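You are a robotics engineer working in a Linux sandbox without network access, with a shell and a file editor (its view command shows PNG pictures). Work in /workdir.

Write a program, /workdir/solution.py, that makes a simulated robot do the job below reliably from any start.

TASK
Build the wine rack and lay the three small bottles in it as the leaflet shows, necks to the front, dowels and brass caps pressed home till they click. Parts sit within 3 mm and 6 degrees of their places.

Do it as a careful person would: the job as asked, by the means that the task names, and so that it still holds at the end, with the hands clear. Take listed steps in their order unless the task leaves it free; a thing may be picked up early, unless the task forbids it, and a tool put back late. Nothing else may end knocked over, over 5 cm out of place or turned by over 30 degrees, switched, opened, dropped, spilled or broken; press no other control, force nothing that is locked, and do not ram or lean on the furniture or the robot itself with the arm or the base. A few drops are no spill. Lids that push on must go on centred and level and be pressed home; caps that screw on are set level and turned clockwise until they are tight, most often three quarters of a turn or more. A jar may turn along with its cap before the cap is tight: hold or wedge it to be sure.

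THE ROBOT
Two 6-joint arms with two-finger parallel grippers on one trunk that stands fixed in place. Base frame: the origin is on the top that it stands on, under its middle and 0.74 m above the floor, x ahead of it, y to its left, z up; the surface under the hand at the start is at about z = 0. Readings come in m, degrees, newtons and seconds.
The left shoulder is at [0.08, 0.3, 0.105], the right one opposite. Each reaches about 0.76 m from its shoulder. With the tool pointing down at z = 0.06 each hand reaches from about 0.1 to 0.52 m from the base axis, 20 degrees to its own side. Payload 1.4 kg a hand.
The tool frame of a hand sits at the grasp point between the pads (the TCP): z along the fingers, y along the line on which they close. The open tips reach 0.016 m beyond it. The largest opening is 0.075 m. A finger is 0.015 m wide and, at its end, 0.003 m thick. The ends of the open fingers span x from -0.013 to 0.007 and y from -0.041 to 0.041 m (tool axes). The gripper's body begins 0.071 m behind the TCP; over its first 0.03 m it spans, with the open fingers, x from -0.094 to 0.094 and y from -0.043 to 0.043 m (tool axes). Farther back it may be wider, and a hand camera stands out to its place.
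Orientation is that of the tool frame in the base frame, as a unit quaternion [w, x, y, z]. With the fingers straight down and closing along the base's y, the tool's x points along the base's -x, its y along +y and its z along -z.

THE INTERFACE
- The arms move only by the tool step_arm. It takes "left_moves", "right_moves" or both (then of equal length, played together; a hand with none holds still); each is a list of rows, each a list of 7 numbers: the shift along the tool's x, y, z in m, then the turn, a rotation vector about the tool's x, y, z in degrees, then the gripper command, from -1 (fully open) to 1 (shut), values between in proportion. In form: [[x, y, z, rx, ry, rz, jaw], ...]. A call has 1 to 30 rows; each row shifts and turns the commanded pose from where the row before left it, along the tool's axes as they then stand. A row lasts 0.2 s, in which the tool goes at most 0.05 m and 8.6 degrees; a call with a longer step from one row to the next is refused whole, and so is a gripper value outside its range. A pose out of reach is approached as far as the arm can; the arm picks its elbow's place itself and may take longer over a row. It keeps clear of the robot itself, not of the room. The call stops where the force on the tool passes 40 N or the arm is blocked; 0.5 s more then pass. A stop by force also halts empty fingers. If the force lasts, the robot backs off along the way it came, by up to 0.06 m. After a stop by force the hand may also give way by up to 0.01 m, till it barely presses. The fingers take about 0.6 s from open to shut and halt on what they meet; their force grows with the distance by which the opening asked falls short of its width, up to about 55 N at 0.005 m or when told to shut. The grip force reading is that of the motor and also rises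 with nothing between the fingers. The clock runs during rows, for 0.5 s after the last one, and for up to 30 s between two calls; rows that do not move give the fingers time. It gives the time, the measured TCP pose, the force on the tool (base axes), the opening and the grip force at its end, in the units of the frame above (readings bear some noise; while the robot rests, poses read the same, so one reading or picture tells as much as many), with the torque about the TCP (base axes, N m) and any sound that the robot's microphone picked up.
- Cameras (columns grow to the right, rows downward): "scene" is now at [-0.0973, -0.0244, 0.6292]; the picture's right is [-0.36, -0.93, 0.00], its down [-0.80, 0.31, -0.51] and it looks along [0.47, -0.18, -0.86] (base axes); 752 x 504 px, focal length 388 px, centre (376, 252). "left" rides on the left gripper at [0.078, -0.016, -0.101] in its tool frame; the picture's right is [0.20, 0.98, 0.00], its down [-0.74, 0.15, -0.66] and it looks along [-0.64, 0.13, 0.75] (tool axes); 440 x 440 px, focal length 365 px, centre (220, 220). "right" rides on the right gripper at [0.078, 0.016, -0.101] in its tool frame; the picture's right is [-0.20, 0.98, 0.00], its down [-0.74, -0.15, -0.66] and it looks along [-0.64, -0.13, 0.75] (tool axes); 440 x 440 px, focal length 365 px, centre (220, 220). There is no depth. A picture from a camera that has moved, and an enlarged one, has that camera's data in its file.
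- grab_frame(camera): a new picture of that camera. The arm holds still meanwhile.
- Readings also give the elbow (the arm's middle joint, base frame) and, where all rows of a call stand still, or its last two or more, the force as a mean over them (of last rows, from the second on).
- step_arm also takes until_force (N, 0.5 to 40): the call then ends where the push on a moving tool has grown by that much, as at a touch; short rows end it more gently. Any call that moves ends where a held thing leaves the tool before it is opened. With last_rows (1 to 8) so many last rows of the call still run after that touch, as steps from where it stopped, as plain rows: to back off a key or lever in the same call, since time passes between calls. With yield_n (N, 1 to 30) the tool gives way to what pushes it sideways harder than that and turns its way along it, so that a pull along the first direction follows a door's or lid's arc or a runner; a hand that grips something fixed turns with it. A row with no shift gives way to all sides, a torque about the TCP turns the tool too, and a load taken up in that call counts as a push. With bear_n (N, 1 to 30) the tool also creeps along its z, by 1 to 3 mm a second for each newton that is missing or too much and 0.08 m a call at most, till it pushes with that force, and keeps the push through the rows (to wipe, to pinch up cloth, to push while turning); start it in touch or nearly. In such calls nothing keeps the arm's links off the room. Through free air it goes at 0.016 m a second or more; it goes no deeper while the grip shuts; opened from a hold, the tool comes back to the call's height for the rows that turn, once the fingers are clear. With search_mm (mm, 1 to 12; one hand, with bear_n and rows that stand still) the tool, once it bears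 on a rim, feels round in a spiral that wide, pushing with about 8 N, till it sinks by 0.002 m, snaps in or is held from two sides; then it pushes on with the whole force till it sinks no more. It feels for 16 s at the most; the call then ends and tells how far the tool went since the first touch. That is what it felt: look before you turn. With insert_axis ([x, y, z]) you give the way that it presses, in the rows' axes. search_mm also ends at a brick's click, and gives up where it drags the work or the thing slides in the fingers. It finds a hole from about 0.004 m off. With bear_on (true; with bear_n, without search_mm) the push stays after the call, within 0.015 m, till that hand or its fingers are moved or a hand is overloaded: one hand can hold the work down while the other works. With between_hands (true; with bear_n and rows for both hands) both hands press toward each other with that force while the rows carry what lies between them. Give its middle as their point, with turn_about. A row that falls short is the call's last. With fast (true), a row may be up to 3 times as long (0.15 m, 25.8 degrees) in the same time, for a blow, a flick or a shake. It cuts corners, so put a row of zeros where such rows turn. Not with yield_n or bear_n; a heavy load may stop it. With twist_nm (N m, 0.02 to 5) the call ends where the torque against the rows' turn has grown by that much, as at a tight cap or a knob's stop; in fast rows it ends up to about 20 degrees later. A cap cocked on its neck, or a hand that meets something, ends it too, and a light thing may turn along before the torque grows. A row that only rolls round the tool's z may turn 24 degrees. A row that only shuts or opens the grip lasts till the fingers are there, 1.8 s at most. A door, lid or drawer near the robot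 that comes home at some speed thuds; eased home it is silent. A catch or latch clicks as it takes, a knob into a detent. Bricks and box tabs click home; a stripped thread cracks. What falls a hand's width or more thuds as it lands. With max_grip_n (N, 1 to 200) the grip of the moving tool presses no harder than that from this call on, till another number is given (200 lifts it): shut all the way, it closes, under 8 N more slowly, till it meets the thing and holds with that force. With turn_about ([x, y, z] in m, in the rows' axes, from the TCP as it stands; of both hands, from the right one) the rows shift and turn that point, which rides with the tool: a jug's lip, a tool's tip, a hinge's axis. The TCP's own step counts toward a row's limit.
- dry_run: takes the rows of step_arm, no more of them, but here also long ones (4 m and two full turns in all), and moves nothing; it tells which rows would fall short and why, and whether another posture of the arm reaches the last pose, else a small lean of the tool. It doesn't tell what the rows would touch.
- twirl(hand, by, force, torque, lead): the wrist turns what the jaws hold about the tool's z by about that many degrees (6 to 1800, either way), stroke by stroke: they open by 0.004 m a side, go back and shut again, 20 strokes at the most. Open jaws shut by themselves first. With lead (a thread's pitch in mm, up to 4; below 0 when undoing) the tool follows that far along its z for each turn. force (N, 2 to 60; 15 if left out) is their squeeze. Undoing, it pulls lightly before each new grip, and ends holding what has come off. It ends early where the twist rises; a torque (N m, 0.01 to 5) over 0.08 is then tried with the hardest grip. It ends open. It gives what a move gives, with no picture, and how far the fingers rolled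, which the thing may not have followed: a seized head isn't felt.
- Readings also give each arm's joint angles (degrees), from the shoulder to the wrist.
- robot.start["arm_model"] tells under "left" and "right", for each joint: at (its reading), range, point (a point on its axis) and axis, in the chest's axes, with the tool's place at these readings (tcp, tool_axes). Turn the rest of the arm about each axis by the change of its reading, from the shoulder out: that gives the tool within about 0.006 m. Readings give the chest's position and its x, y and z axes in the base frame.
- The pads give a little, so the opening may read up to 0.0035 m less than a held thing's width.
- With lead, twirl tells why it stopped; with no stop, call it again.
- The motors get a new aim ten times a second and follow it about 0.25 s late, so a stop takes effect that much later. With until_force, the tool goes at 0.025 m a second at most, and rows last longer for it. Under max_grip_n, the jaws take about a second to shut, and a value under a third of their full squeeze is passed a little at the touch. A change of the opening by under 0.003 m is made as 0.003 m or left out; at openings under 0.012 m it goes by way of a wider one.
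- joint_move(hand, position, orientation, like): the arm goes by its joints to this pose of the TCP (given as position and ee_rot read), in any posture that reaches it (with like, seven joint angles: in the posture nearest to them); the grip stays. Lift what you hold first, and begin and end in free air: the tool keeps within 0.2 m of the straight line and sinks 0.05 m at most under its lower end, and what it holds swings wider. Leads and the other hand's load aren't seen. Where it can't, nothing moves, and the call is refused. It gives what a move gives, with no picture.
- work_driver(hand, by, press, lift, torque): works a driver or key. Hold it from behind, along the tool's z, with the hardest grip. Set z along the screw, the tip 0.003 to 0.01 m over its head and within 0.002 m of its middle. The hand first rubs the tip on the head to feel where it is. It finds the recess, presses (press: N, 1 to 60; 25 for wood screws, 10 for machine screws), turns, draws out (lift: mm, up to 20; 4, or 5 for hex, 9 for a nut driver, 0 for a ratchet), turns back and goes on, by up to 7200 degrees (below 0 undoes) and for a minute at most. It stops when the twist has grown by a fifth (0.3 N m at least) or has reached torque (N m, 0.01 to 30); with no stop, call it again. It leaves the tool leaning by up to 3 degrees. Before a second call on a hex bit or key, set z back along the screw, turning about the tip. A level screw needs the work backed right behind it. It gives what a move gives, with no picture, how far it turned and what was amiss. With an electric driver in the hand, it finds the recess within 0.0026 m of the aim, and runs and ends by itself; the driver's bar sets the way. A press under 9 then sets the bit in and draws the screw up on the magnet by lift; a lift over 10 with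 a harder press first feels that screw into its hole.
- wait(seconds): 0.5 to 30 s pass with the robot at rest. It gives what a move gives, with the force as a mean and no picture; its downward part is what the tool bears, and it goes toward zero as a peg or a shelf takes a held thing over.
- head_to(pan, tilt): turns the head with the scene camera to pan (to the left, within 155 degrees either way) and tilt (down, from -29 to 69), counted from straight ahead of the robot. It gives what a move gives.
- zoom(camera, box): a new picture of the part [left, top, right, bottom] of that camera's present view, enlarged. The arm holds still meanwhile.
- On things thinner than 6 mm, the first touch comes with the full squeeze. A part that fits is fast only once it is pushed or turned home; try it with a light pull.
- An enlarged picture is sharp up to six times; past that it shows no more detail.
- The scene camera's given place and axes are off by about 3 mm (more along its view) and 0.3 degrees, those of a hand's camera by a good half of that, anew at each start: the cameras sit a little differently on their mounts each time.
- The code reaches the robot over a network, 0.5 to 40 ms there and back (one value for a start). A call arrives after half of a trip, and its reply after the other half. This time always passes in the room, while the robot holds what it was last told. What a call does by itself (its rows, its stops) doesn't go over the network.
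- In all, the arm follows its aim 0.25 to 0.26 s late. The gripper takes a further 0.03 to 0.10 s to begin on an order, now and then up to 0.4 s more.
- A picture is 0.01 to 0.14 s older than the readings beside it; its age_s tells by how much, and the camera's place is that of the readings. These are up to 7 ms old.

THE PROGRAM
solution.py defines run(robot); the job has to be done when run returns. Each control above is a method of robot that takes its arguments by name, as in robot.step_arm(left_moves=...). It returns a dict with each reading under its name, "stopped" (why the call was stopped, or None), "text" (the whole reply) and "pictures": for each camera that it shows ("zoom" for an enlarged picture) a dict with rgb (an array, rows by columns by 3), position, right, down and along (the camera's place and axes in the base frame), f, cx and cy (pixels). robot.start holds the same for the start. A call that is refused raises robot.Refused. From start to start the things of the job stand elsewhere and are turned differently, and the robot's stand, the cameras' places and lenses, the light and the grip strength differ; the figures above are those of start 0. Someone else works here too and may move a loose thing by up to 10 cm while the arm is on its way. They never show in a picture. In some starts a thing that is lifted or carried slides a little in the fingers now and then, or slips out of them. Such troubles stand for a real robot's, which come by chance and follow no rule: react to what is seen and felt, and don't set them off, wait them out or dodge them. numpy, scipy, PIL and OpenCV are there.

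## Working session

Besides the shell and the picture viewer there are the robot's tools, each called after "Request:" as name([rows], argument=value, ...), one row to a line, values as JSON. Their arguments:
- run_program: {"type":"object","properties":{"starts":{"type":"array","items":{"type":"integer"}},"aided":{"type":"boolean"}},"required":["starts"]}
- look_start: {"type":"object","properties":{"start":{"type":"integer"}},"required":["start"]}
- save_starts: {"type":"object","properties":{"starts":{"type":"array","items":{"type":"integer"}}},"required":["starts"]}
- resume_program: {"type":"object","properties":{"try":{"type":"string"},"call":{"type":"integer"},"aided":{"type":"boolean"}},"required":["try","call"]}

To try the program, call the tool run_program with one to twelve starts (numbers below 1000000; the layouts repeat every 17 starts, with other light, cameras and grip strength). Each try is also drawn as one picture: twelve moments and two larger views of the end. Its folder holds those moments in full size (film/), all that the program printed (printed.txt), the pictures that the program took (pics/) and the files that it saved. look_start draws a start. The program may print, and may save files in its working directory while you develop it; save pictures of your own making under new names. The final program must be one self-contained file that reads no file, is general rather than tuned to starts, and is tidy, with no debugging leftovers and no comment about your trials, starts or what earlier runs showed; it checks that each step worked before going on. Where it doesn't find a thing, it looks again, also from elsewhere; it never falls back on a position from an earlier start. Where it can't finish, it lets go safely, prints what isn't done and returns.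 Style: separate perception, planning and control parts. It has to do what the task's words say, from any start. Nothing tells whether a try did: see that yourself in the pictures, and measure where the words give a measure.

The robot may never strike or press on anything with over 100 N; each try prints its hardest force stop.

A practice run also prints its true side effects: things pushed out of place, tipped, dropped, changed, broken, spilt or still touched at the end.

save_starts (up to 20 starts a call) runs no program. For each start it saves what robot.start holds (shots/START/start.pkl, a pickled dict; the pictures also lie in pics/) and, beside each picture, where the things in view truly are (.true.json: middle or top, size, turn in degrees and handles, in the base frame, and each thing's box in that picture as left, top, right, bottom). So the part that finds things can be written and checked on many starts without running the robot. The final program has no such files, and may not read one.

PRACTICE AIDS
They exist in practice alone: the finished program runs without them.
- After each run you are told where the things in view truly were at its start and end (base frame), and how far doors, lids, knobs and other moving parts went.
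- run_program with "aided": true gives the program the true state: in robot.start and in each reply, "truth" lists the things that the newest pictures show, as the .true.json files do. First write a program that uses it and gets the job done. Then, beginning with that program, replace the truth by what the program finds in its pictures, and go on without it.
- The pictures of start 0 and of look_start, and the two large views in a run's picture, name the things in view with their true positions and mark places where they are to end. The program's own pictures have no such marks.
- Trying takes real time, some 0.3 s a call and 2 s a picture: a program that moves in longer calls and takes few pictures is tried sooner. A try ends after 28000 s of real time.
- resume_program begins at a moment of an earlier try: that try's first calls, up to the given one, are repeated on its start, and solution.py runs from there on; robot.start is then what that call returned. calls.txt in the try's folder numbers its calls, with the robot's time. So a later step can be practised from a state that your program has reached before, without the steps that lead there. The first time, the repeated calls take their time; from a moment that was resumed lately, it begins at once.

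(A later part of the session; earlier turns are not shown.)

```bash
cd /workdir; cat dev/ev.sh; ls runs | tail -15; dev/ev.sh 034_start556 0 3000 'survey:|inspect' | cut -c1-190 | head -120
```

```text
#!/bin/bash
# ev.sh RUN from [to] : main events
awk -v a=${2:-0} -v b=${3:-9999} '$1>=a && $1<=b' /workdir/runs/$1/dev.txt | grep -E "clear|grip|nudge|\*\*|haul|put_down|refute|!!|~~|fit |mend|drag|\?\?|close:|DROP|unload${4:+|$4}" | sed -E 's/ +/ /g; s/cpu[0-9.]+ //' | cut -c1-160
033_start514
033_start523
033_start540
034_start549
034_start550
034_start551
034_start552
034_start553
034_start554
034_start555
034_start556
034_start558
034_start559
034_start560
034_start561
18 47s survey: lost ['cap'] 
35 73s grip dowel1[162 31 35] hold(right lean 14 x 0 z 37 slack 9 cost 0.1 head 75 roll 0)
44 91s close: F [-0.6 1.3 5. ] gap 10.3 tool [163.3 30.4 48. ]
46 93s fit right place(dowel -95 -60)
59 110s !! heard: snap
63 114s grip dowel0[163 93 35] hold(right lean 14 x 0 z 37 slack 9 cost 0.3 head 74 roll 0)
71 126s close: F [-0.8 1.2 -0.4] gap 10.3 tool [163.6 93.4 49.6]
73 127s fit right place(dowel 95 -60)
84 141s !! heard: snap
88 145s grip dowel3[163 217 35] hold(right lean 25 x 0 z 37 slack 9 cost 1.4 head 75 roll 0)
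95 156s close: F [ 1.9 7.7 -0.1] gap 10.3 tool [163.1 216.5 47.9]
97 158s fit right place(dowel -95 60)
110 175s !! heard: snap
114 179s inspect dowel2[ 90 146 6]
121 188s inspect: dowel2[ 90 146 5] 
121 188s grip dowel2[ 90 146 5] hold(left lean -90 x 10 z 24 slack 5 cost 5.4 head -11 roll 0)
132 206s close: F [ 3.2 0.4 10.2] gap 46.7 tool [ 92.4 149.6 17.9]
134 208s ~~ refit dowel2 held 0.71 [-0. 0. 3.9] [-0.1 -0. 0.3]
134 208s put_down left 
146 224s ~~ refit dowel2 loose 0.19 [0. 0. 0.] [0. 0. 0.]
146 224s refute dowel2[270 -85 22]
146 224s ** the dowel is not where it was
164 245s survey: lost [] 
164 245s inspect dowel2[ 271 -113 22]
175 261s inspect: dowel2[ 271 -113 22] 
175 261s grip dowel2[ 271 -113 22] hold(right lean 58 x -11 z 38 slack 9 cost 2.1 head 178 roll 0)
181 275s close: F [-2. -0.8 4.6] gap 10.6 tool [ 257.8 -113.2 33.9]
183 276s put_down right 
183 276s ** the dowel cannot be set down as it is held
185 279s put_down right 
196 294s ~~ refit dowel2 loose 0.16 [0. 0. 0.] [0. 0. 0.]
196 294s refute dowel2[360 125 40]
196 294s ** the dowel is not where it was
211 312s survey: lost [] 
211 312s inspect dowel2[347 110 37]
220 325s ~~ refit dowel2 loose 0.15 [0. 0. 0.] [0. 0. 0.]
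220 325s refute dowel2[348 106 38]
220 325s ** the dowel is not where it was
237 345s survey: lost [] 
237 345s inspect dowel2[353 109 31]
247 359s inspect: dowel2[351 110 32] 
247 359s grip dowel2[351 110 32] hold(right lean -14 x 0 z 37 slack 7 cost 2.4 head 94 roll 0)
254 368s close: F [0.3 0.8 4.6] gap 10.3 tool [352.8 99.9 38.3]
256 370s fit right place(dowel 95 60)
271 388s !! heard: snap
275 392s grip low_back[264 124 19] hold(right lean 10 x 0 z 19 slack 9 cost 2.1 head 90 roll 0)
285 405s close: F [-4.2 -9.1 1.4] gap 23.6 tool [263.4 124.1 27.2]
287 407s fit right place(low back rail 0 60)
305 430s drag place(low back rail 0 60) hold(right lean 0 x 0 z 18 slack 9 cost 0.2 head -27 roll 0) 
305 430s grip low_back[ 253 -205 26] hold(right lean 0 x 0 z 18 slack 9 cost 0.2 head -27 roll 0)
311 436s close: F [-1. -2.3 5.5] gap 23.6 tool [ 252.9 -205. 34.5]
312 439s haul: miss [ 7.3 4.1 -0.4] -1.6deg F [12.2 -0.1 1.4] gap 23.6 low_back at [44.4 85.8 16.5] ax [-1.1 -1.3] yaw 1.1 
315 443s haul: miss [-0.8 -2.3 -0.2] 1.3deg F [-5.4 -3.2 -1.1] gap 23.6 low_back at [-24.3 49.1 16.8] ax [-1.1 -1. ] yaw 22.5 
318 447s haul: miss [ 1. 1.9 -0.6] 0.3deg F [-6.8 -3.9 -0.4] gap 23.6 low_back at [-21.8 58.2 17.1] ax [-0.2 -1.1] yaw 24.6 
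321 451s haul: miss [-0.8 -0. -0. ] 1.0deg F [-3.6 -3.5 -0.8] gap 23.6 low_back at [-25.3 53.7 16.9] ax [-0. -1.2] yaw 24.0 
324 455s haul: miss [ 0.9 1.1 -0.2] 0.6deg F [-6.1 -4.5 -0.6] gap 23.6 low_back at [-20.6 54.6 16.8] ax [ 0.2 -1.1] yaw 24.8 
327 459s haul: miss [ 0.1 0. -0.2] 0.8deg F [-5.9 -6.1 -1. ] gap 23.6 low_back at [-25.1 55.1 17. ] ax [ 0.2 -0.9] yaw 24.6 
330 462s haul: miss [-0.2 2.3 -0.1] 1.6deg F [-1.3 -1.5 1.7] gap 23.6 low_back at [-1.4 60.4 16.9] ax [-0.3 -0.9] yaw 3.8 
333 463s ~~ refit low_back fitted 0.88 [0. 0. 0.] [0. 0. 0.]
336 465s ~~ refit low_back fitted 0.88 [0. 0. 0.] [0. 0. 0.]
340 469s grip low_neck[312 124 25] hold(right lean 20 x 0 z 19 slack 9 cost 0.9 head 90 roll 0)
346 478s close: F [ 8.3 11.1 1.6] gap 23.6 tool [312.3 124. 29.1]
348 480s fit right place(low neck rail 0 -60)
364 499s grip rose[ 309 -503 43] hold(right lean -78 x 7 z 72 slack 9 cost 0.1 head 1 roll 0)
373 512s close: F [-7.8 4.6 -0.5] gap 51.3 tool [ 332.8 -503.5 50.4]
375 514s fit right place(rose -37 95)
378 519s ~~ refit rose held 0.81 [-0.2 -0.2 -1.4] [-0.1 -0. -0. ]
387 528s grip chardonnay[ 305 -343 43] hold(right lean -78 x 7 z 72 slack 9 cost 0.0 head 1 roll 0)
393 537s close: F [-0.6 1.3 4.6] gap 51.3 tool [ 328.3 -342.6 49.4]
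395 539s fit right place(chardonnay 37 95)
408 552s grip post3[214 31 50] hold(right lean 14 x 0 z 45 slack 9 cost 0.1 head 60 roll 0)
416 564s close: F [-2.6 -2.9 3.8] gap 22.4 tool [213.5 30.6 53.2]
418 566s fit right place(post -95 60)
433 582s grip post0[214 93 50] hold(right lean 14 x 0 z 45 slack 9 cost 0.4 head 90 roll 0)
439 592s close: F [0.6 0.9 5.1] gap 22.4 tool [213.9 93.5 54.5]
441 594s fit right place(post -95 -60)
457 611s grip post1[196 138 50] hold(right lean 14 x 0 z 45 slack 9 cost 0.6 head 74 roll 0)
463 621s close: F [2.5 4.6 6.9] gap 22.4 tool [196.3 137.9 53.3]
465 623s fit right place(post 95 60)
478 639s grip post2[214 217 50] hold(right lean 35 x 0 z 45 slack 9 cost 1.3 head 74 roll 0)
484 651s close: F [ 3.7 12.8 1.2] gap 22.4 tool [213.4 217.3 54.7]
486 653s fit right place(post 95 -60)
503 672s grip top_back[361 124 19] hold(right lean 20 x -34 z 19 slack 9 cost 1.0 head 89 roll 0)
510 684s close: F [-1.5 -1.6 4.7] gap 23.6 tool [360.9 89.7 26.8]
512 686s fit right place(top back rail 0 60)
524 700s grip top_neck[411 187 25] hold(left lean 20 x -24 z 19 slack 9 cost 0.8 head -88 roll 0)
534 718s close: F [-6.3 3.5 -0.1] gap 23.6 tool [410.1 210.6 28.3]
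536 720s fit left place(top neck rail 0 -60)
554 742s grip cap2[ 154 -335 19] hold(right lean 0 x 0 z 18 slack 7 cost 4.4 head -59 roll 0)
563 760s close: F [-1.6 -1.9 4.5] gap 19.8 tool [ 153.2 -334.8 26.4]
565 762s put_down right 
574 774s grip cap2[ 284 -325 19] hold(right lean 14 x 0 z 19 slack 9 cost 0.9 head 0 roll 0)
580 781s close: F [ 0.1 -1.4 3.2] gap 19.8 tool [ 283.5 -325.7 28.3]
582 782s fit right place(cap -95 60)
592 796s !! heard: snap
596 800s grip cap1[ 141 -379 19] hold(right lean 0 x 0 z 18 slack 7 cost 2.4 head 15 roll 0)
603 812s close: F [ 0.1 -1.4 4.4] gap 19.8 tool [ 141.2 -378.3 27. ]
605 814s fit right place(cap -95 -60)
616 830s !! heard: snap
636 852s survey: lost [] 
636 852s grip cap0[ 159 -521 19] hold(right lean 14 x 0 z 19 slack 9 cost 0.0 head -59 roll 0)
643 861s close: F [ 1.7 -0.2 4.9] gap 19.8 tool [ 159.5 -521.5 27.4]
645 863s fit right place(cap 95 60)
658 879s !! heard: snap
662 883s inspect cap3[ 138 -453 19]
667 889s refute cap3[ 138 -448 18]
667 889s ** the cap is not where it was
684 907s survey: lost [] 
684 907s grip cap3[ 373 -292 19] hold(right lean 14 x 0 z 19 slack 9 cost 0.2 head 59 roll 0)
687 912s ~~ refit cap3 loose 0.01 [0. 0. 0.] [0. 0. 0.]
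687 912s refute cap3[ 373 -292 19]
687 912s ** the cap is not where it was
704 931s survey: lost ['cap'] 
710 939s refute cap3[410 76 18]
721 958s ** the cap is nowhere to be seen
738 980s survey: lost [] 
738 980s grip cap3[ 138 -448 19] hold(right lean 25 x 0 z 19 slack 9 cost 1.5 head -104 roll 0)
744 989s close: F [-2.4 -0.9 3.6] gap 19.8 tool [ 137.5 -448.4 27.8]
746 990s fit right place(cap 95 -60)
762 1011s !! heard: snap
```

```bash
cd /workdir; cat src/90_job.py src/80_skills.py
```

```text
# ======================================================================================
# The job
# ======================================================================================

# Tool poses (x, y, z in m, heading and lean in degrees) from which the hands' cameras overlook the bench
OUTLOOKS = {"right": [(0.27, -0.12, 0.15, 50, 15), (0.24, -0.03, 0.16, 75, 30), (0.27, -0.26, 0.15, -30, 12)],
            "left": [(0.24, 0.2, 0.16, -30, 15), (0.32, 0.2, 0.16, -85, 15)]}


class Job:
    """Decides what to do next from the state of the bench, and mends what goes wrong."""
    MOST_STEPS, MOST_TROUBLES, MOST_DRAGS = 120, 10, 6

    def __init__(self, robot):
        self.bench = Bench()
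        self.skills = Skills(robot, self.bench)
        self.arms, self.eyes = self.skills.arms, self.skills.eyes
        self.tried, self.misses, self.inspected = {part: [] for part in self.bench.parts}, Counter(), set()
        self.drags, self.troubles, self.calibrated, self.pushed = 0, 0, False, np.zeros(3)
        self.mishaps = (Missed, robot.Refused, ValueError, LookupError)

    def park(self):
        for arm in self.arms.values():
            if arm.hand == "right" and arm.angles[0] < ASIDE[0][0] + 12 * DEG:
                arm.sweep([[ASIDE[0], PARKED["right"]]])
            elif not arm.parked:
                self.skills.go(arm, PARKED[arm.hand])

    def survey(self):
        """Finds all parts with the scene camera, with the arms out of its way."""
        self.park()
        self.arms["right"].anchor()
        self.arms["right"].sweep([ASIDE])
        self.bench.review(self.eyes.mosaic(), "scene", insist=self.troubles > 2)
        self.inspected.clear()
        self.park()

    def tour(self):
        """Looks the bench over with the hands' cameras, which also shows how far the arms are off their readings."""
        for hand, outlooks in OUTLOOKS.items():
            arm = self.arms[hand]
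            for *point, heading, lean in outlooks:
                T = shift(*point) @ tool_turn(heading * DEG, lean * DEG)
                self.skills.travel(arm, arm.reach(Planner(self.bench).clear_of_all(hand, T)))
                view = self.eyes.shot(hand)
                for part, support in self.bench.look(view, hand).items():
                    if support < GONE:
                        self.bench.refute(part)
                self.bench.search(view, hand, 1.3 if self.calibrated else 1.0)
        self.calibrated = True

    def facing(self):
        """The plinth's pose for building: between the boards, with its front to the robot."""
        boards, now = [board.pose for board in self.bench.known(*BOARDS)], self.bench.plinth.pose
        if len(boards) < 2:
            return level(*now[:2, 3], 0, -np.pi / 2)
        x, y = np.mean([T[:2, 3] for T in boards], 0)
        return level(x - 0.04, y, 0, np.mean([bearing(T[:, 0]) for T in boards]) - np.pi / 2)

    def carry(self, part, goals, place=None):
        """Makes the next move of a part's route to one of the goal poses; tells whether there is a route."""
        if part.toppled and part not in self.inspected:
            self.inspected.add(part)
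            self.skills.inspect(part)
        planner = Planner(self.bench, part)
        if place and part.kind in RAILS and not part.upright:
            goals, place = planner.tipping_places(), None
        _, start, end, last = planner.route(goals, place is not None, self.tried[part])
        if start is None:
            return False
        self.tried[part].append((start.hand, start.grasp))
        self.misses[part] += 1
        arm = self.skills.pick(part, start)
        del self.misses[part]
        if last and place:
            self.skills.fit(arm, place)
        else:
            self.skills.put_down(arm, [end.pose])
        return True

    def clear(self, part, keep_out=()):
        """Moves a loose part out of these circles and away from where the plinth is and is to be."""
        keep_out = [*keep_out, *((T[:3, 3], 0.175) for T in (self.bench.plinth.pose, self.facing()))]
        planner = Planner(self.bench, part)
        return self.carry(part, planner.resting_places(part.middle, planner.stances()[0], 8, keep_out))

    def loose(self, *kinds):
        return [part for part in self.bench.known(*kinds)
                if part.state == "loose" and part.kind not in ["plinth", *FIXTURES]]

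    def missing(self):
        """The lost parts without which the work cannot go on; a large one might be lying in the way."""
        needed = ["plinth"] + [place.kind for place in self.bench.free_places()]
        return [part for part in self.bench.lost(*needed) if part.shape.reach > 50 * MM or not self.loose(*needed)]

    def adopt(self):
        """Takes on a loose part that is found in a free place."""
        for place in self.bench.free_places():
            for part in self.loose(place.kind):
                aside, up = place.error(inv(self.bench.plinth.pose) @ part.pose)
                if aside < 5 * MM and up < 9 * MM:
                    part.attach(self.bench.plinth, part.pose, spread(1, 1))
                    self.bench.fill(place, part)
                    return True
        return False

    def flaw(self, place):
        """What is amiss with the part in a place, if anything."""
        aside, up = place.error(inv(self.bench.plinth.pose) @ place.part.pose)
        if place.clicks and not place.part.clicked:
            return "did not click"
        if place.clicks and place.part.state == "built in":
            return None
        if up > 2.4 * MM:
            return "is not fully down"
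        play = 2.2 * MM if place.local[2, 3] < 20 * MM or place.kind in BOTTLES else 4 * MM
        return "is not square" if aside > play else None

    def fitted(self, *kinds):
        return [place for place in chain(*self.bench.steps)
                if place.part and place.part.state == "fitted" and (not kinds or place.kind in kinds)]

    def mend(self):
        for place in self.fitted():
            if place.mends < 2 and self.flaw(place):
                place.mends += 1
                if hold := Planner(self.bench, place.part).purchase():
                    self.skills.mend(place, hold)
                    return True
        return False

    def make_room(self):
        """Clears the plinth's surroundings and drags it to where the arms work well and its front faces the robot."""
        plinth, places, target = self.bench.plinth, self.bench.free_places(), self.facing()
        now, kinds = plinth.pose, [place.kind for place in places]
        far, askew = norm(now[:2, 3] - target[:2, 3]) > 35 * MM, abs(bearing((inv(target) @ now)[:, 0])) > 10 * DEG
        cramped = far and any(place.kind == "dowel" and cramped_spot((now @ place.local)[:3, 3]) for place in places)
        due = (far or askew) and self.drags < self.MOST_DRAGS and not any(place.part for place in self.bench.steps[2])
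        course = drag_course(now, target if due else now)
        for part in self.loose():
            skin = apply(part.pose, part.shape.skin)
            near = min(plinth.shape.distance(apply(inv(T), skin)).min() for T in course) < 8 * MM
            if near and (part.kind not in kinds or cramped) and self.clear(part):
                return True
        if cramped:
            course = drag_course(now, shift(*(target - now)[:3, 3]) @ now)[:3]
        for place in self.fitted(*(["dowel"] if cramped else RAILS)) if due else ():
            self.drags += 1
            if hold := Planner(self.bench, place.part).handle(course):
                self.skills.drag(place, hold, target)
                return True
        return False

    def build(self):
        """Takes a part to a free place, or else moves something that keeps it from being taken."""
        plinth, places = self.bench.plinth, self.bench.free_places()
        for part in self.loose(*(place.kind for place in places)):
            if self.misses[part] > 2 and self.misses.pop(part) and self.work_free(part):
                return True
        if places[0].kind in ("dowel", "post", "cap"):
            places.sort(key=lambda place: -norm((plinth.pose @ place.local)[:2, 3] - (0.06, -0.3)))
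        for place in places:
            home = plinth.pose @ place.local
            parts = sorted(self.loose(place.kind), key=lambda part: (not part.upright, norm(part.middle - home[:3, 3])))
            for part in parts:
                if self.carry(part, [home], place):
                    return True
        return any(self.work_free(part) for part in self.loose(*(place.kind for place in places)))

    def work_free(self, part):
        """Makes room for the fingers at a part, by moving a neighbour or by pushing the part itself."""
        def gap(other):
            return other.shape.distance(apply(inv(other.pose) @ part.pose, part.shape.skin)).min()

        def clear(other):
            return self.clear(other, [(part.middle, part.shape.reach + 0.11)])

        neighbours = sorted((other for other in self.loose() if other is not part and gap(other) < 70 * MM), key=gap)
        neighbours.sort(key=lambda other: not Planner(self.bench, part, [other]).holds(part.pose))
        if any(map(clear, neighbours)):
            return True
        if (part.toppled or part.kind in RAILS) and (push := Planner(self.bench, part).nudge(self.pushed)):
            hold, self.pushed = push
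            self.skills.nudge(part, hold, self.pushed)
            return True
        return False

    def advance(self):
        """Does the next piece of work; tells whether there was any."""
        bench = self.bench
        if bench.stale:
            self.survey()
        if not self.calibrated:
            self.tour()
            return True
        if self.missing():
            self.tour()
        if missing := self.missing():
            raise Missed(f"the {missing[0].kind} is nowhere to be seen")
        if self.adopt() or self.mend() or bench.free_places() and (self.make_room() or self.build()):
            return True
        if bench.free_places():
            raise Missed(f"there is no way to fit the {bench.free_places()[0].kind}")
        return False

    def free_hands(self):
        """Lifts the hands off what they were at, and sets down what they hold."""
        for arm in self.arms.values():
            if not arm.parked:
                arm.relax()
                with suppress(Missed):
                    self.skills.feel(arm)
                with suppress(Missed):
                    self.skills.rise(arm)
            for stance in 2 * Planner(self.bench, arm.load).stances() if arm.load else ():
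                if part := arm.load:
                    with suppress(Missed):
                        self.skills.put_down(arm, Planner(self.bench, part).resting_places(part.middle, stance, 24))
            if arm.load:
                self.skills.unload(arm)

    def work(self):
        """Goes on till a last survey shows nothing more to do, or too many troubles come in a row."""
        checked = False
        for _ in range(self.MOST_STEPS):
            try:
                if self.troubles:
                    self.free_hands()
                busy, self.troubles = self.advance(), 0
                if checked and not busy:
                    return
                checked = not busy
                self.bench.stale |= checked
            except self.mishaps as trouble:
                print(f"Trouble: {trouble}.")
                self.troubles, self.bench.stale = self.troubles + 1, True
                if self.troubles == self.MOST_TROUBLES:
                    break
        for step in (self.free_hands, self.park):
            with suppress(*self.mishaps):
                step()

    def report(self):
        undone = [f"Not done: a {place.kind} {flaw}." for place in chain(*self.bench.steps)
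                  if (flaw := self.flaw(place) if place.part else "is not in its place")]
        print("\n".join(undone) or "The rack is built and the three bottles lie in it.")


def run(robot):
    job = Job(robot)
    job.work()
    job.report()
# ======================================================================================
# Control: picking, carrying, fitting and dragging, each checked by look or feel
# ======================================================================================

class Skills:
    """What the hands can do with the parts."""

    def __init__(self, robot, bench):
        self.bench = bench
        self.arms = {hand: Arm(robot, hand, bench.linkages[hand]) for hand in SIDE}
        self.eyes = Eyes(robot, bench, self.arms)

    def travel(self, arm, angles, gap=None):
        """Takes an arm through free air to these angles, with the other one parked."""
        for other in self.arms.values():
            if other is not arm and not other.parked:
                self.go(other, PARKED[other.hand])
        self.go(arm, angles, gap)

    def go(self, arm, angles, gap=None):
        """Takes an arm to these angles; its fingers close up above the start, or open above the goal."""
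        load = np.zeros((0, 3)) if arm.load is None else apply(arm.load.offset, arm.load.shape.skin)
        gap = arm.gap if gap is None else gap
        legs = Planner(self.bench).way(arm.hand, arm.angles, angles, arm.gap, gap, load)
        if legs is None:
            raise Missed("no free way")
        arm.anchor()
        if abs(gap - arm.gap) > 2 * MM:
            first = 1 if gap < arm.gap else 2
            arm.sweep(legs[:first])
            arm.open(gap)
            legs = legs[first:]
        arm.sweep(legs)
        self.feel(arm)

    def feel(self, arm):
        """Checks that the fingers still hold their load."""
        if arm.load and abs(arm.gap - arm.width) > 3 * MM:
            part, arm.load, arm.weight = arm.load, None, 0.0
            self.bench.lose(part)
            raise Missed(f"the {part.kind} slipped out")

    def see(self, camera, parts=(), points=None, slide=None):
        """Takes in a picture, in which a load may have slid; it has to show these parts near their known places."""
        view = self.eyes.shot(camera, points)
        if camera in self.arms and self.arms[camera].load:
            self.feel(self.arms[camera])
            self.bench.refit(view, camera, self.arms[camera].load)
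        support = self.bench.look(view, camera, slide)
        for part in parts:
            if support.get(part, 1) < SEEN:
                support[part] = self.bench.refit(view, camera, part)
                self.expect(part, support[part] > SEEN)
        return support

    def expect(self, part, there):
        if not there:
            self.bench.refute(part)
            raise Missed(f"the {part.kind} is not where it was")

    def inspect(self, part):
        """Looks at a lying part with all cameras, to tell whether it is there and at what height."""
        self.bench.recast(self.eyes.shot("scene", apply(part.pose, part.shape.skin)), "scene", part)
        part.doubt(spread(2, 2), shift(*part.middle))
        looks = []
        for hand, arm in self.arms.items():
            if (angles := Planner(self.bench).outlook(hand, part.middle)) is not None:
                self.travel(arm, angles)
                looks.append(self.see(hand, [part]))
        looks.append(self.see("scene", points=apply(part.pose, part.shape.skin)))
        best = max((support[part] for support in looks if part in support), default=1)
        self.expect(part, best > (SEEN if self.bench.mistrust(part) else 0.55) and not self.bench.overlaps(part))

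    def approach(self, part, hold, closely):
        """Brings the open fingers over a part, looks, and lines them up if room is tight; gives the tool's goal."""
        arm, tips, local = self.arms[hold.hand], np.array([(0, 0, 15 * MM)]), inv(part.pose) @ hold.tool
        self.travel(arm, arm.reach(above(hold.tool, hold.grasp.hover)), hold.opening)
        self.see(arm.hand, [part])
        if closely:
            top = apply(part.pose, part.shape.skin)[:, 2].max()
            clear = max(top + 6 * MM - apply(part.pose @ local, tips)[0, 2], 10 * MM)
            arm.glide(above(part.pose @ local, min(clear, hold.grasp.hover)))
            self.see(arm.hand, [part])
            arm.aim(part.pose @ local, tips, 1 * MM, False, 3)
        return part.pose @ local

    def descend(self, arm, part, goal):
        """Lowers the fingers to a part, with a halt on the way, in which the slow wrist catches up."""
        for _ in range(2):
            arm.arrive(above(goal, 6 * MM), 2.5 * MM)
            arm.arrive(goal, 1.5 * MM)
            if norm(arm.tool[:3, 3] - goal[:3, 3]) < 4 * MM:
                return
        raise Missed(f"the fingers did not get down to the {part.kind}")

    def nudge(self, part, hold, way):
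        """Pushes a lying part over the ground with the fingertips."""
        arm, start = self.arms[hold.hand], self.approach(part, hold, True)
        self.descend(arm, part, start)
        self.bench.lose(part)
        self.bench.stale = True
        arm.glide(shift(*way) @ start, 0.03, free=False)
        arm.glide(shift(*-6 * MM * unit(way)) @ arm.tool, free=False)
        self.rise(arm)

    def grip(self, part, hold):
        """Closes a hand on a part."""
        part.reframe(hold.pose)
        arm, grasp = self.arms[hold.hand], hold.grasp.tool
        goal = self.approach(part, hold, hold.slack < 6 * MM)
        self.descend(arm, part, goal)
        arm.close(200)
        if not -4.5 * MM < arm.gap - hold.grasp.width < 2.5 * MM:
            arm.open(hold.opening)
            self.bench.refute(part)
            raise Missed(f"the fingers missed the {part.kind}")
        off = untwist(inv(arm.tool) @ goal) * (1, 0, 1, 0, 1, 0)
        part.attach(arm.linkage, arm.tool @ twist(off) @ inv(grasp), spread([0.6, 0.3, 0.5], [0.7, 1.5, 1]), arm.tool)
        arm.load, arm.width = part, arm.gap
        return arm

    def pick(self, part, hold):
        arm = self.grip(part, hold)
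        self.bench.vacate(part)
        part.state, arm.weight = "held", BOTTLE_WEIGHT * (part.kind in BOTTLES)
        self.rise(arm)
        self.see(arm.hand)
        return arm

    def bring(self, arm, goals, height, shown=()):
        """Carries the load to that height over the best goal pose, where some parts must show; gives the hold."""
        part = arm.load
        for _ in range(3):
            before, planner = part.offset, Planner(self.bench, part)
            grasp = Grasp(inv(before), arm.width / MM + 1.5, 0)
            hold = planner.hold(arm.hand, grasp, [T for goal in goals for T in variants(part.kind, goal)])
            if hold is None:
                raise Missed(f"the {part.kind} cannot be set down as it is held")
            self.travel(arm, arm.reach(above(hold.tool, max(height, HOVER))))
            self.see(arm.hand, shown)
            if norm(apply(before, part.shape.skin) - apply(part.offset, part.shape.skin)).max() < 6 * MM:
                break
        return hold

    def release(self, arm, opening):
        """Opens the fingers on the load; gives its pose."""
        arm.weight = 0.0
        arm.relax()
        part, T = arm.load, arm.load.pose
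        arm.open(opening)
        part.attach(None, T, spread(2, 2))
        part.state, arm.load = "loose" if part.state == "held" else part.state, None
        return T

    def rise(self, arm):
        """Lifts a hand straight up, as far as the arm and the rest of the robot allow."""
        room = partial(Planner(self.bench).own_room, arm.hand, gap=arm.gap)
        for height in (HOVER, 0.6 * HOVER, 0.3 * HOVER):
            angles = arm.linkage.solve(above(arm.tool, height))
            if joint_room(angles) > 0 and room(angles) > min(room(arm.angles), 0) - 3 * MM:
                return arm.glide(above(arm.tool, height), 0.08)

    def lower(self, arm, T, give):
        """Lowers the load till it rests at T."""
        for _ in range(3):
            arm.glide(above(T, -give) @ inv(arm.load.offset), 0.02, free=False)
            if arm.load.pose[2, 3] < T[2, 3] + 0.7 * MM:
                break

    def put_down(self, arm, goals):
        """Sets the load down at one of these poses."""
        part, hold = arm.load, self.bring(arm, goals, 0)
        arm.glide(above(hold.pose, 5 * MM) @ inv(part.offset))
        self.lower(arm, hold.pose, 0.8 * MM)
        self.release(arm, hold.opening)
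        tipped = abs(arm.tool[2, 1]) > 0.5
        self.bench.set_down(part, hold.pose, shifts=5 if tipped else 2)
        if tipped:
            arm.glide(arm.tool @ shift(z=-30 * MM), 0.04, free=False)
        self.rise(arm)
        self.see(arm.hand, [part])

    def unload(self, arm):
        """Lowers the load onto whatever is below it, and lets it go there."""
        part, hand = arm.load, np.r_[finger_skin(arm.gap), HAND_SKIN[arm.hand]]
        room = Planner(self.bench, part).relief.over(np.r_[apply(part.pose, part.shape.skin), apply(arm.tool, hand)], 1)
        with suppress(Missed):
            arm.glide(above(arm.tool, -max(room, 0)), 0.04, free=False)
        self.release(arm, arm.gap + 10 * MM)
        self.bench.lose(part)
        self.rise(arm)

    def entry(self, place, spin):
        """The pose in which a part just meets the plinth's hole or its pegs' tops."""
        home = self.bench.plinth.pose @ place.local @ spin
        if not place.pegs:
            return above(home, 12 * MM)
        tops = np.array([apply(peg.part.pose, peg.part.shape.length * EZ) for peg in place.pegs])
        swing = wrap(bearing(tops[1] - tops[0]) - bearing(home[:3, 0]), np.pi) if len(tops) > 1 else 0
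        return pose(rot(EZ, swing) @ home[:3, :3], tops.mean(0))

    def fit(self, arm, place):
        """Puts the load in its place in the rack."""
        part, plinth = arm.load, self.bench.plinth
        home = plinth.pose @ place.local
        rise = 14 * MM if part.kind in BOTTLES else self.entry(place, np.eye(4))[2, 3] - home[2, 3]
        hold = self.bring(arm, [home], rise + 15 * MM, [plinth, part])
        spin = inv(home) @ hold.pose
        if part.kind in BOTTLES:
            self.lay(arm, place, spin)
        else:
            self.thread(arm, place, spin)
        self.bench.fill(place, part)
        with self.letting_go(arm, place, hold):
            self.seat(arm, place, spin)

    def mend(self, place, hold):
        """Sets a part right that sits poorly in its place."""
        arm = self.grip(place.part, hold)
        with self.letting_go(arm, place, hold):
            self.true_up(arm, place)
            self.seat(arm, place, self.spin(place))

    @contextmanager
    def letting_go(self, arm, place, hold):
        """Leaves the load in the rack, come what may, and looks how it sits."""
        part = arm.load
        try:
            yield
        finally:
            if arm.load:
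                self.bench.leave(place, self.release(arm, hold.opening))
                self.rise(arm)
        self.see(arm.hand, [part, self.bench.plinth])

    def spin(self, place):
        """The turn that takes a place's frame to the one in which its part is held."""
        home = self.bench.plinth.pose @ place.local
        if place.kind in RAILS:
            return turn(EZ, np.pi * (home[:3, 0] @ place.part.pose[:3, 0] < 0))
        return turn(EZ, bearing((inv(home) @ place.part.pose)[:3, 0]))

    def true_up(self, arm, place):
        """Moves a part that is in its place within its play, till it is square."""
        for _ in range(2):
            self.see(arm.hand, [place.part])
            home = self.bench.plinth.pose @ place.local @ self.spin(place)
            home[2, 3] = place.part.pose[2, 3] + 2 * MM * (place.kind in BOTTLES)
            arm.arrive(home @ inv(place.part.offset), 0.6 * MM, False)

    def lay(self, arm, place, spin):
        """Lines a bottle up just above its notches."""
        part, plinth = arm.load, self.bench.plinth
        ends = apply(part.offset, [(0, 0, 35 * MM), (0, 0, 155 * MM)])
        arm.glide(above(plinth.pose @ place.local @ spin, 12 * MM) @ inv(part.offset), 0.04)
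        self.see(arm.hand, [part])
        self.see("scene", points=apply(part.pose, part.shape.skin))
        arm.glide(above(plinth.pose @ place.local @ spin, 5 * MM) @ inv(part.offset), 0.04)
        arm.aim(plinth.pose @ place.local @ spin @ inv(part.offset), ends, 1 * MM, False, 3)

    def thread(self, arm, place, spin):
        """Gets the load's holes over their pegs, or a dowel into its hole."""
        def tool(height):
            return shift(*aside) @ above(self.entry(place, spin), height) @ inv(part.offset)

        def depth():
            return self.entry(place, spin)[2, 3] - apply(part.pose, place.mouths)[:, 2].max()

        part = arm.load
        for attempt in range(8):
            aside = 1.0 * MM * (attempt > 1) * rot(EZ, 2.4 * attempt) @ EX
            arm.glide(tool(6 * MM), 0.05)
            if depth() > -3 * MM:
                arm.glide(tool(7 * MM), 0.05)
            if attempt % 2 == 0:
                spots = apply(self.entry(place, spin), np.r_[place.mouths - 10 * MM * EZ, place.mouths + 25 * MM * EZ])
                self.see(arm.hand, [part, *(peg.part for peg in place.pegs)], spots)
                self.see("scene", points=spots)
            drop, _ = arm.aim(tool(-0.5 * MM), apply(part.offset, place.mouths), 0.6 * MM)
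            arm.land(drop, 5.5 * MM)
            for force in (3, 7):
                if 1 * MM < depth() < 4.5 * MM:
                    arm.push(above(arm.tool, -3 * MM), part.offset[:3, 3], force)
            if depth() > 4.5 * MM:
                return
            if len(place.mouths) == 1 and depth() < 2 * MM:
                support = place.pegs[0].part if place.pegs else self.bench.plinth
                top = support.shape.length if place.pegs else support.shape.high[2]
                self.bench.touch(part, place.mouths[0], support, top - 0.5 * MM)
            arm.glide(above(arm.tool, 5 * MM))
        raise Missed(f"the {part.kind} does not go in")

    def seat(self, arm, place, spin):
        """Slides the load down, and presses it home if it is to click."""
        part, home = arm.load, self.bench.plinth.pose @ place.local @ spin
        if part.kind in BOTTLES:
            return self.lower(arm, home, 1.5 * MM)
        if place.kind in ("post", "cap") or place.pegs and not place.mends:
            entry = self.entry(place, spin)
            home = above(entry, home[2, 3] - entry[2, 3])
        tool, foot, arm.clicked = home @ inv(part.offset), part.offset[:3, 3], part.clicked
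        if not place.clicks:
            arm.glide(above(tool, -0.5 * MM), 0.04, free=False)
        for force in (5, 11, 17, 24, 31) if place.clicks else (2, 5, 9):
            if arm.clicked if place.clicks else part.pose[2, 3] - home[2, 3] < 1.2 * MM:
                break
            arm.push(tool, foot, force)
        part.clicked = arm.clicked

    def drag(self, place, hold, target):
        """Drags the plinth to a level pose by a rail on it, or just to that spot by a dowel, on which it swivels."""
        plinth, arm = self.bench.plinth, self.grip(place.part, hold)
        with self.letting_go(arm, place, hold):
            for _ in range(12):
                start, pivot = plinth.pose, place.part.pose[:3, 3] if place.clicks else plinth.pose[:3, 3]
                way, swing = (target - start)[:3, 3] * (1, 1, 0), wrap(bearing(target[:3, 0]) - bearing(start[:3, 0]))
                if norm(way) < 8 * MM and abs(swing) < 3 * DEG or norm(way) < 20 * MM and place.clicks:
                    break
                swing = np.clip(swing, -24 * DEG, 24 * DEG) * (norm(way) < 25 * MM)
                way *= min(1, 0.05 / norm(way))
                effort = DRAG / np.hypot(norm(way), DRAG_RADIUS * swing)
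                held, goal = inv(arm.tool) @ start, shift(*way) @ start @ turn(EZ, swing * (not place.clicks))
                wrench = np.r_[effort * way, 0, 0, effort * DRAG_RADIUS ** 2 * swing * (not place.clicks)]
                arm.haul(goal @ inv(held), apply(inv(arm.tool), pivot), wrench, 0.05)
                arm.relax()
                self.feel(arm)
                lever, now = pivot - start[:3, 3], arm.tool @ held
                now = about(now[:3, 3] + lever, np.cross(lever, way)[2] / (DRAG_RADIUS ** 2 + lever @ lever)) @ now
                plinth.attach(None, level(*now[:2, 3], 0, bearing(now[:3, 0])), spread([4, 4, 0.1], [0.03, 0.03, 3]))
                for part in self.bench.known():
                    if part.parent is plinth:
                        part.doubt(spread(0.3, 1))
                self.see("scene", [plinth], apply(plinth.pose, plinth.shape.skin), [plinth])
            self.true_up(arm, place)
```

```bash
cd /workdir; awk '$1>=128 && $1<=256' runs/034_start556/dev.txt | sed -E 's/ +/ /g; s/cpu[0-9.]+ //' | cut -c1-220 | head -130
```

```text
128 202s aim: off 0.3 F [-2.7 -0.2 3.3] gap 57.0 tool [ 91.3 144.6 32.5]
132 206s close: F [ 3.2 0.4 10.2] gap 46.7 tool [ 92.4 149.6 17.9]
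134 208s ~~ refit dowel2 held 0.71 [-0. 0. 3.9] [-0.1 -0. 0.3]
134 208s look left f364 n7 dowel2 0.71 d[-0.9 0.5 0.2]
134 208s inhand [ 8.1 3.2 24. ] lean -90.1 roll 0.6 
134 208s put_down left 
137 212s look left f364 n7 dowel2 0.93 d[ 1.4 -0.5 0.4]
137 212s inhand [ 8.1 3.2 24.1] lean -90.1 roll 0.6 
146 224s look left f364 n9 dowel2 0.19
146 224s ~~ refit dowel2 loose 0.19 [0. 0. 0.] [0. 0. 0.]
146 224s refute dowel2[270 -85 22]
146 224s ** the dowel is not where it was
146 224s free_hands
148 227s == advance 3 cpu 53 
148 227s survey
163 238s look scene f1000 n21 
164 245s survey: lost [] 
164 245s inspect dowel2[ 271 -113 22]
168 250s look left f364 n7 bottle_board 0.58
174 261s look right f364 n10 
175 261s look scene f2285 n5 parts_board 0.91|plinth 0.95|dowel0 0.88|dowel2 0.87|dowel3 0.90
175 261s inspect: dowel2[ 271 -113 22] 
175 261s grip dowel2[ 271 -113 22] hold(right lean 58 x -11 z 38 slack 9 cost 2.1 head 178 roll 0)
178 270s look right f364 n6 
181 275s close: F [-2. -0.8 4.6] gap 10.6 tool [ 257.8 -113.2 33.9]
183 276s look right f364 n7 dowel2 0.89
183 276s inhand [-11.6 0.1 38.2] lean 58.3 roll 0.2 
183 276s put_down right 
183 276s ** the dowel cannot be set down as it is held
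183 276s free_hands
185 279s put_down right 
188 285s look right f364 n8 dowel2 0.94
188 285s inhand [-11.6 -0. 38.3] lean 58.2 roll 0.2 
196 294s look right f364 n8 dowel2 0.24
196 294s ~~ refit dowel2 loose 0.16 [0. 0. 0.] [0. 0. 0.]
196 294s refute dowel2[360 125 40]
196 294s ** the dowel is not where it was
196 294s == advance 3 cpu 62 
196 294s survey
210 305s look scene f1000 n20 
211 312s survey: lost [] 
211 312s inspect dowel2[347 110 37]
215 316s look left f364 n8 dowel2 0.64 d[-0.5 -2.7 3.3]
220 325s look right f364 n7 dowel2 0.19
220 325s ~~ refit dowel2 loose 0.15 [0. 0. 0.] [0. 0. 0.]
220 325s refute dowel2[348 106 38]
220 325s ** the dowel is not where it was
220 325s free_hands
222 328s == advance 3 cpu 65 
222 328s survey
236 339s look scene f1000 n20 
237 345s survey: lost [] 
237 345s inspect dowel2[353 109 31]
241 349s look left f364 n8 dowel2 0.76 d[-0.9 -0.9 1.3]
246 359s look right f364 n7 dowel2 0.92 d[-0.9 0.2 1.4]
247 359s look scene f2285 n6 
247 359s inspect: dowel2[351 110 32] 
247 359s grip dowel2[351 110 32] hold(right lean -14 x 0 z 37 slack 7 cost 2.4 head 94 roll 0)
251 364s look right f364 n9 
254 368s close: F [0.3 0.8 4.6] gap 10.3 tool [352.8 99.9 38.3]
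256 370s look right f364 n9 dowel2 0.74
256 370s inhand [ 1.8 0.1 36.2] lean -14.3 roll -0.1 
256 370s fit right place(dowel 95 60)
```

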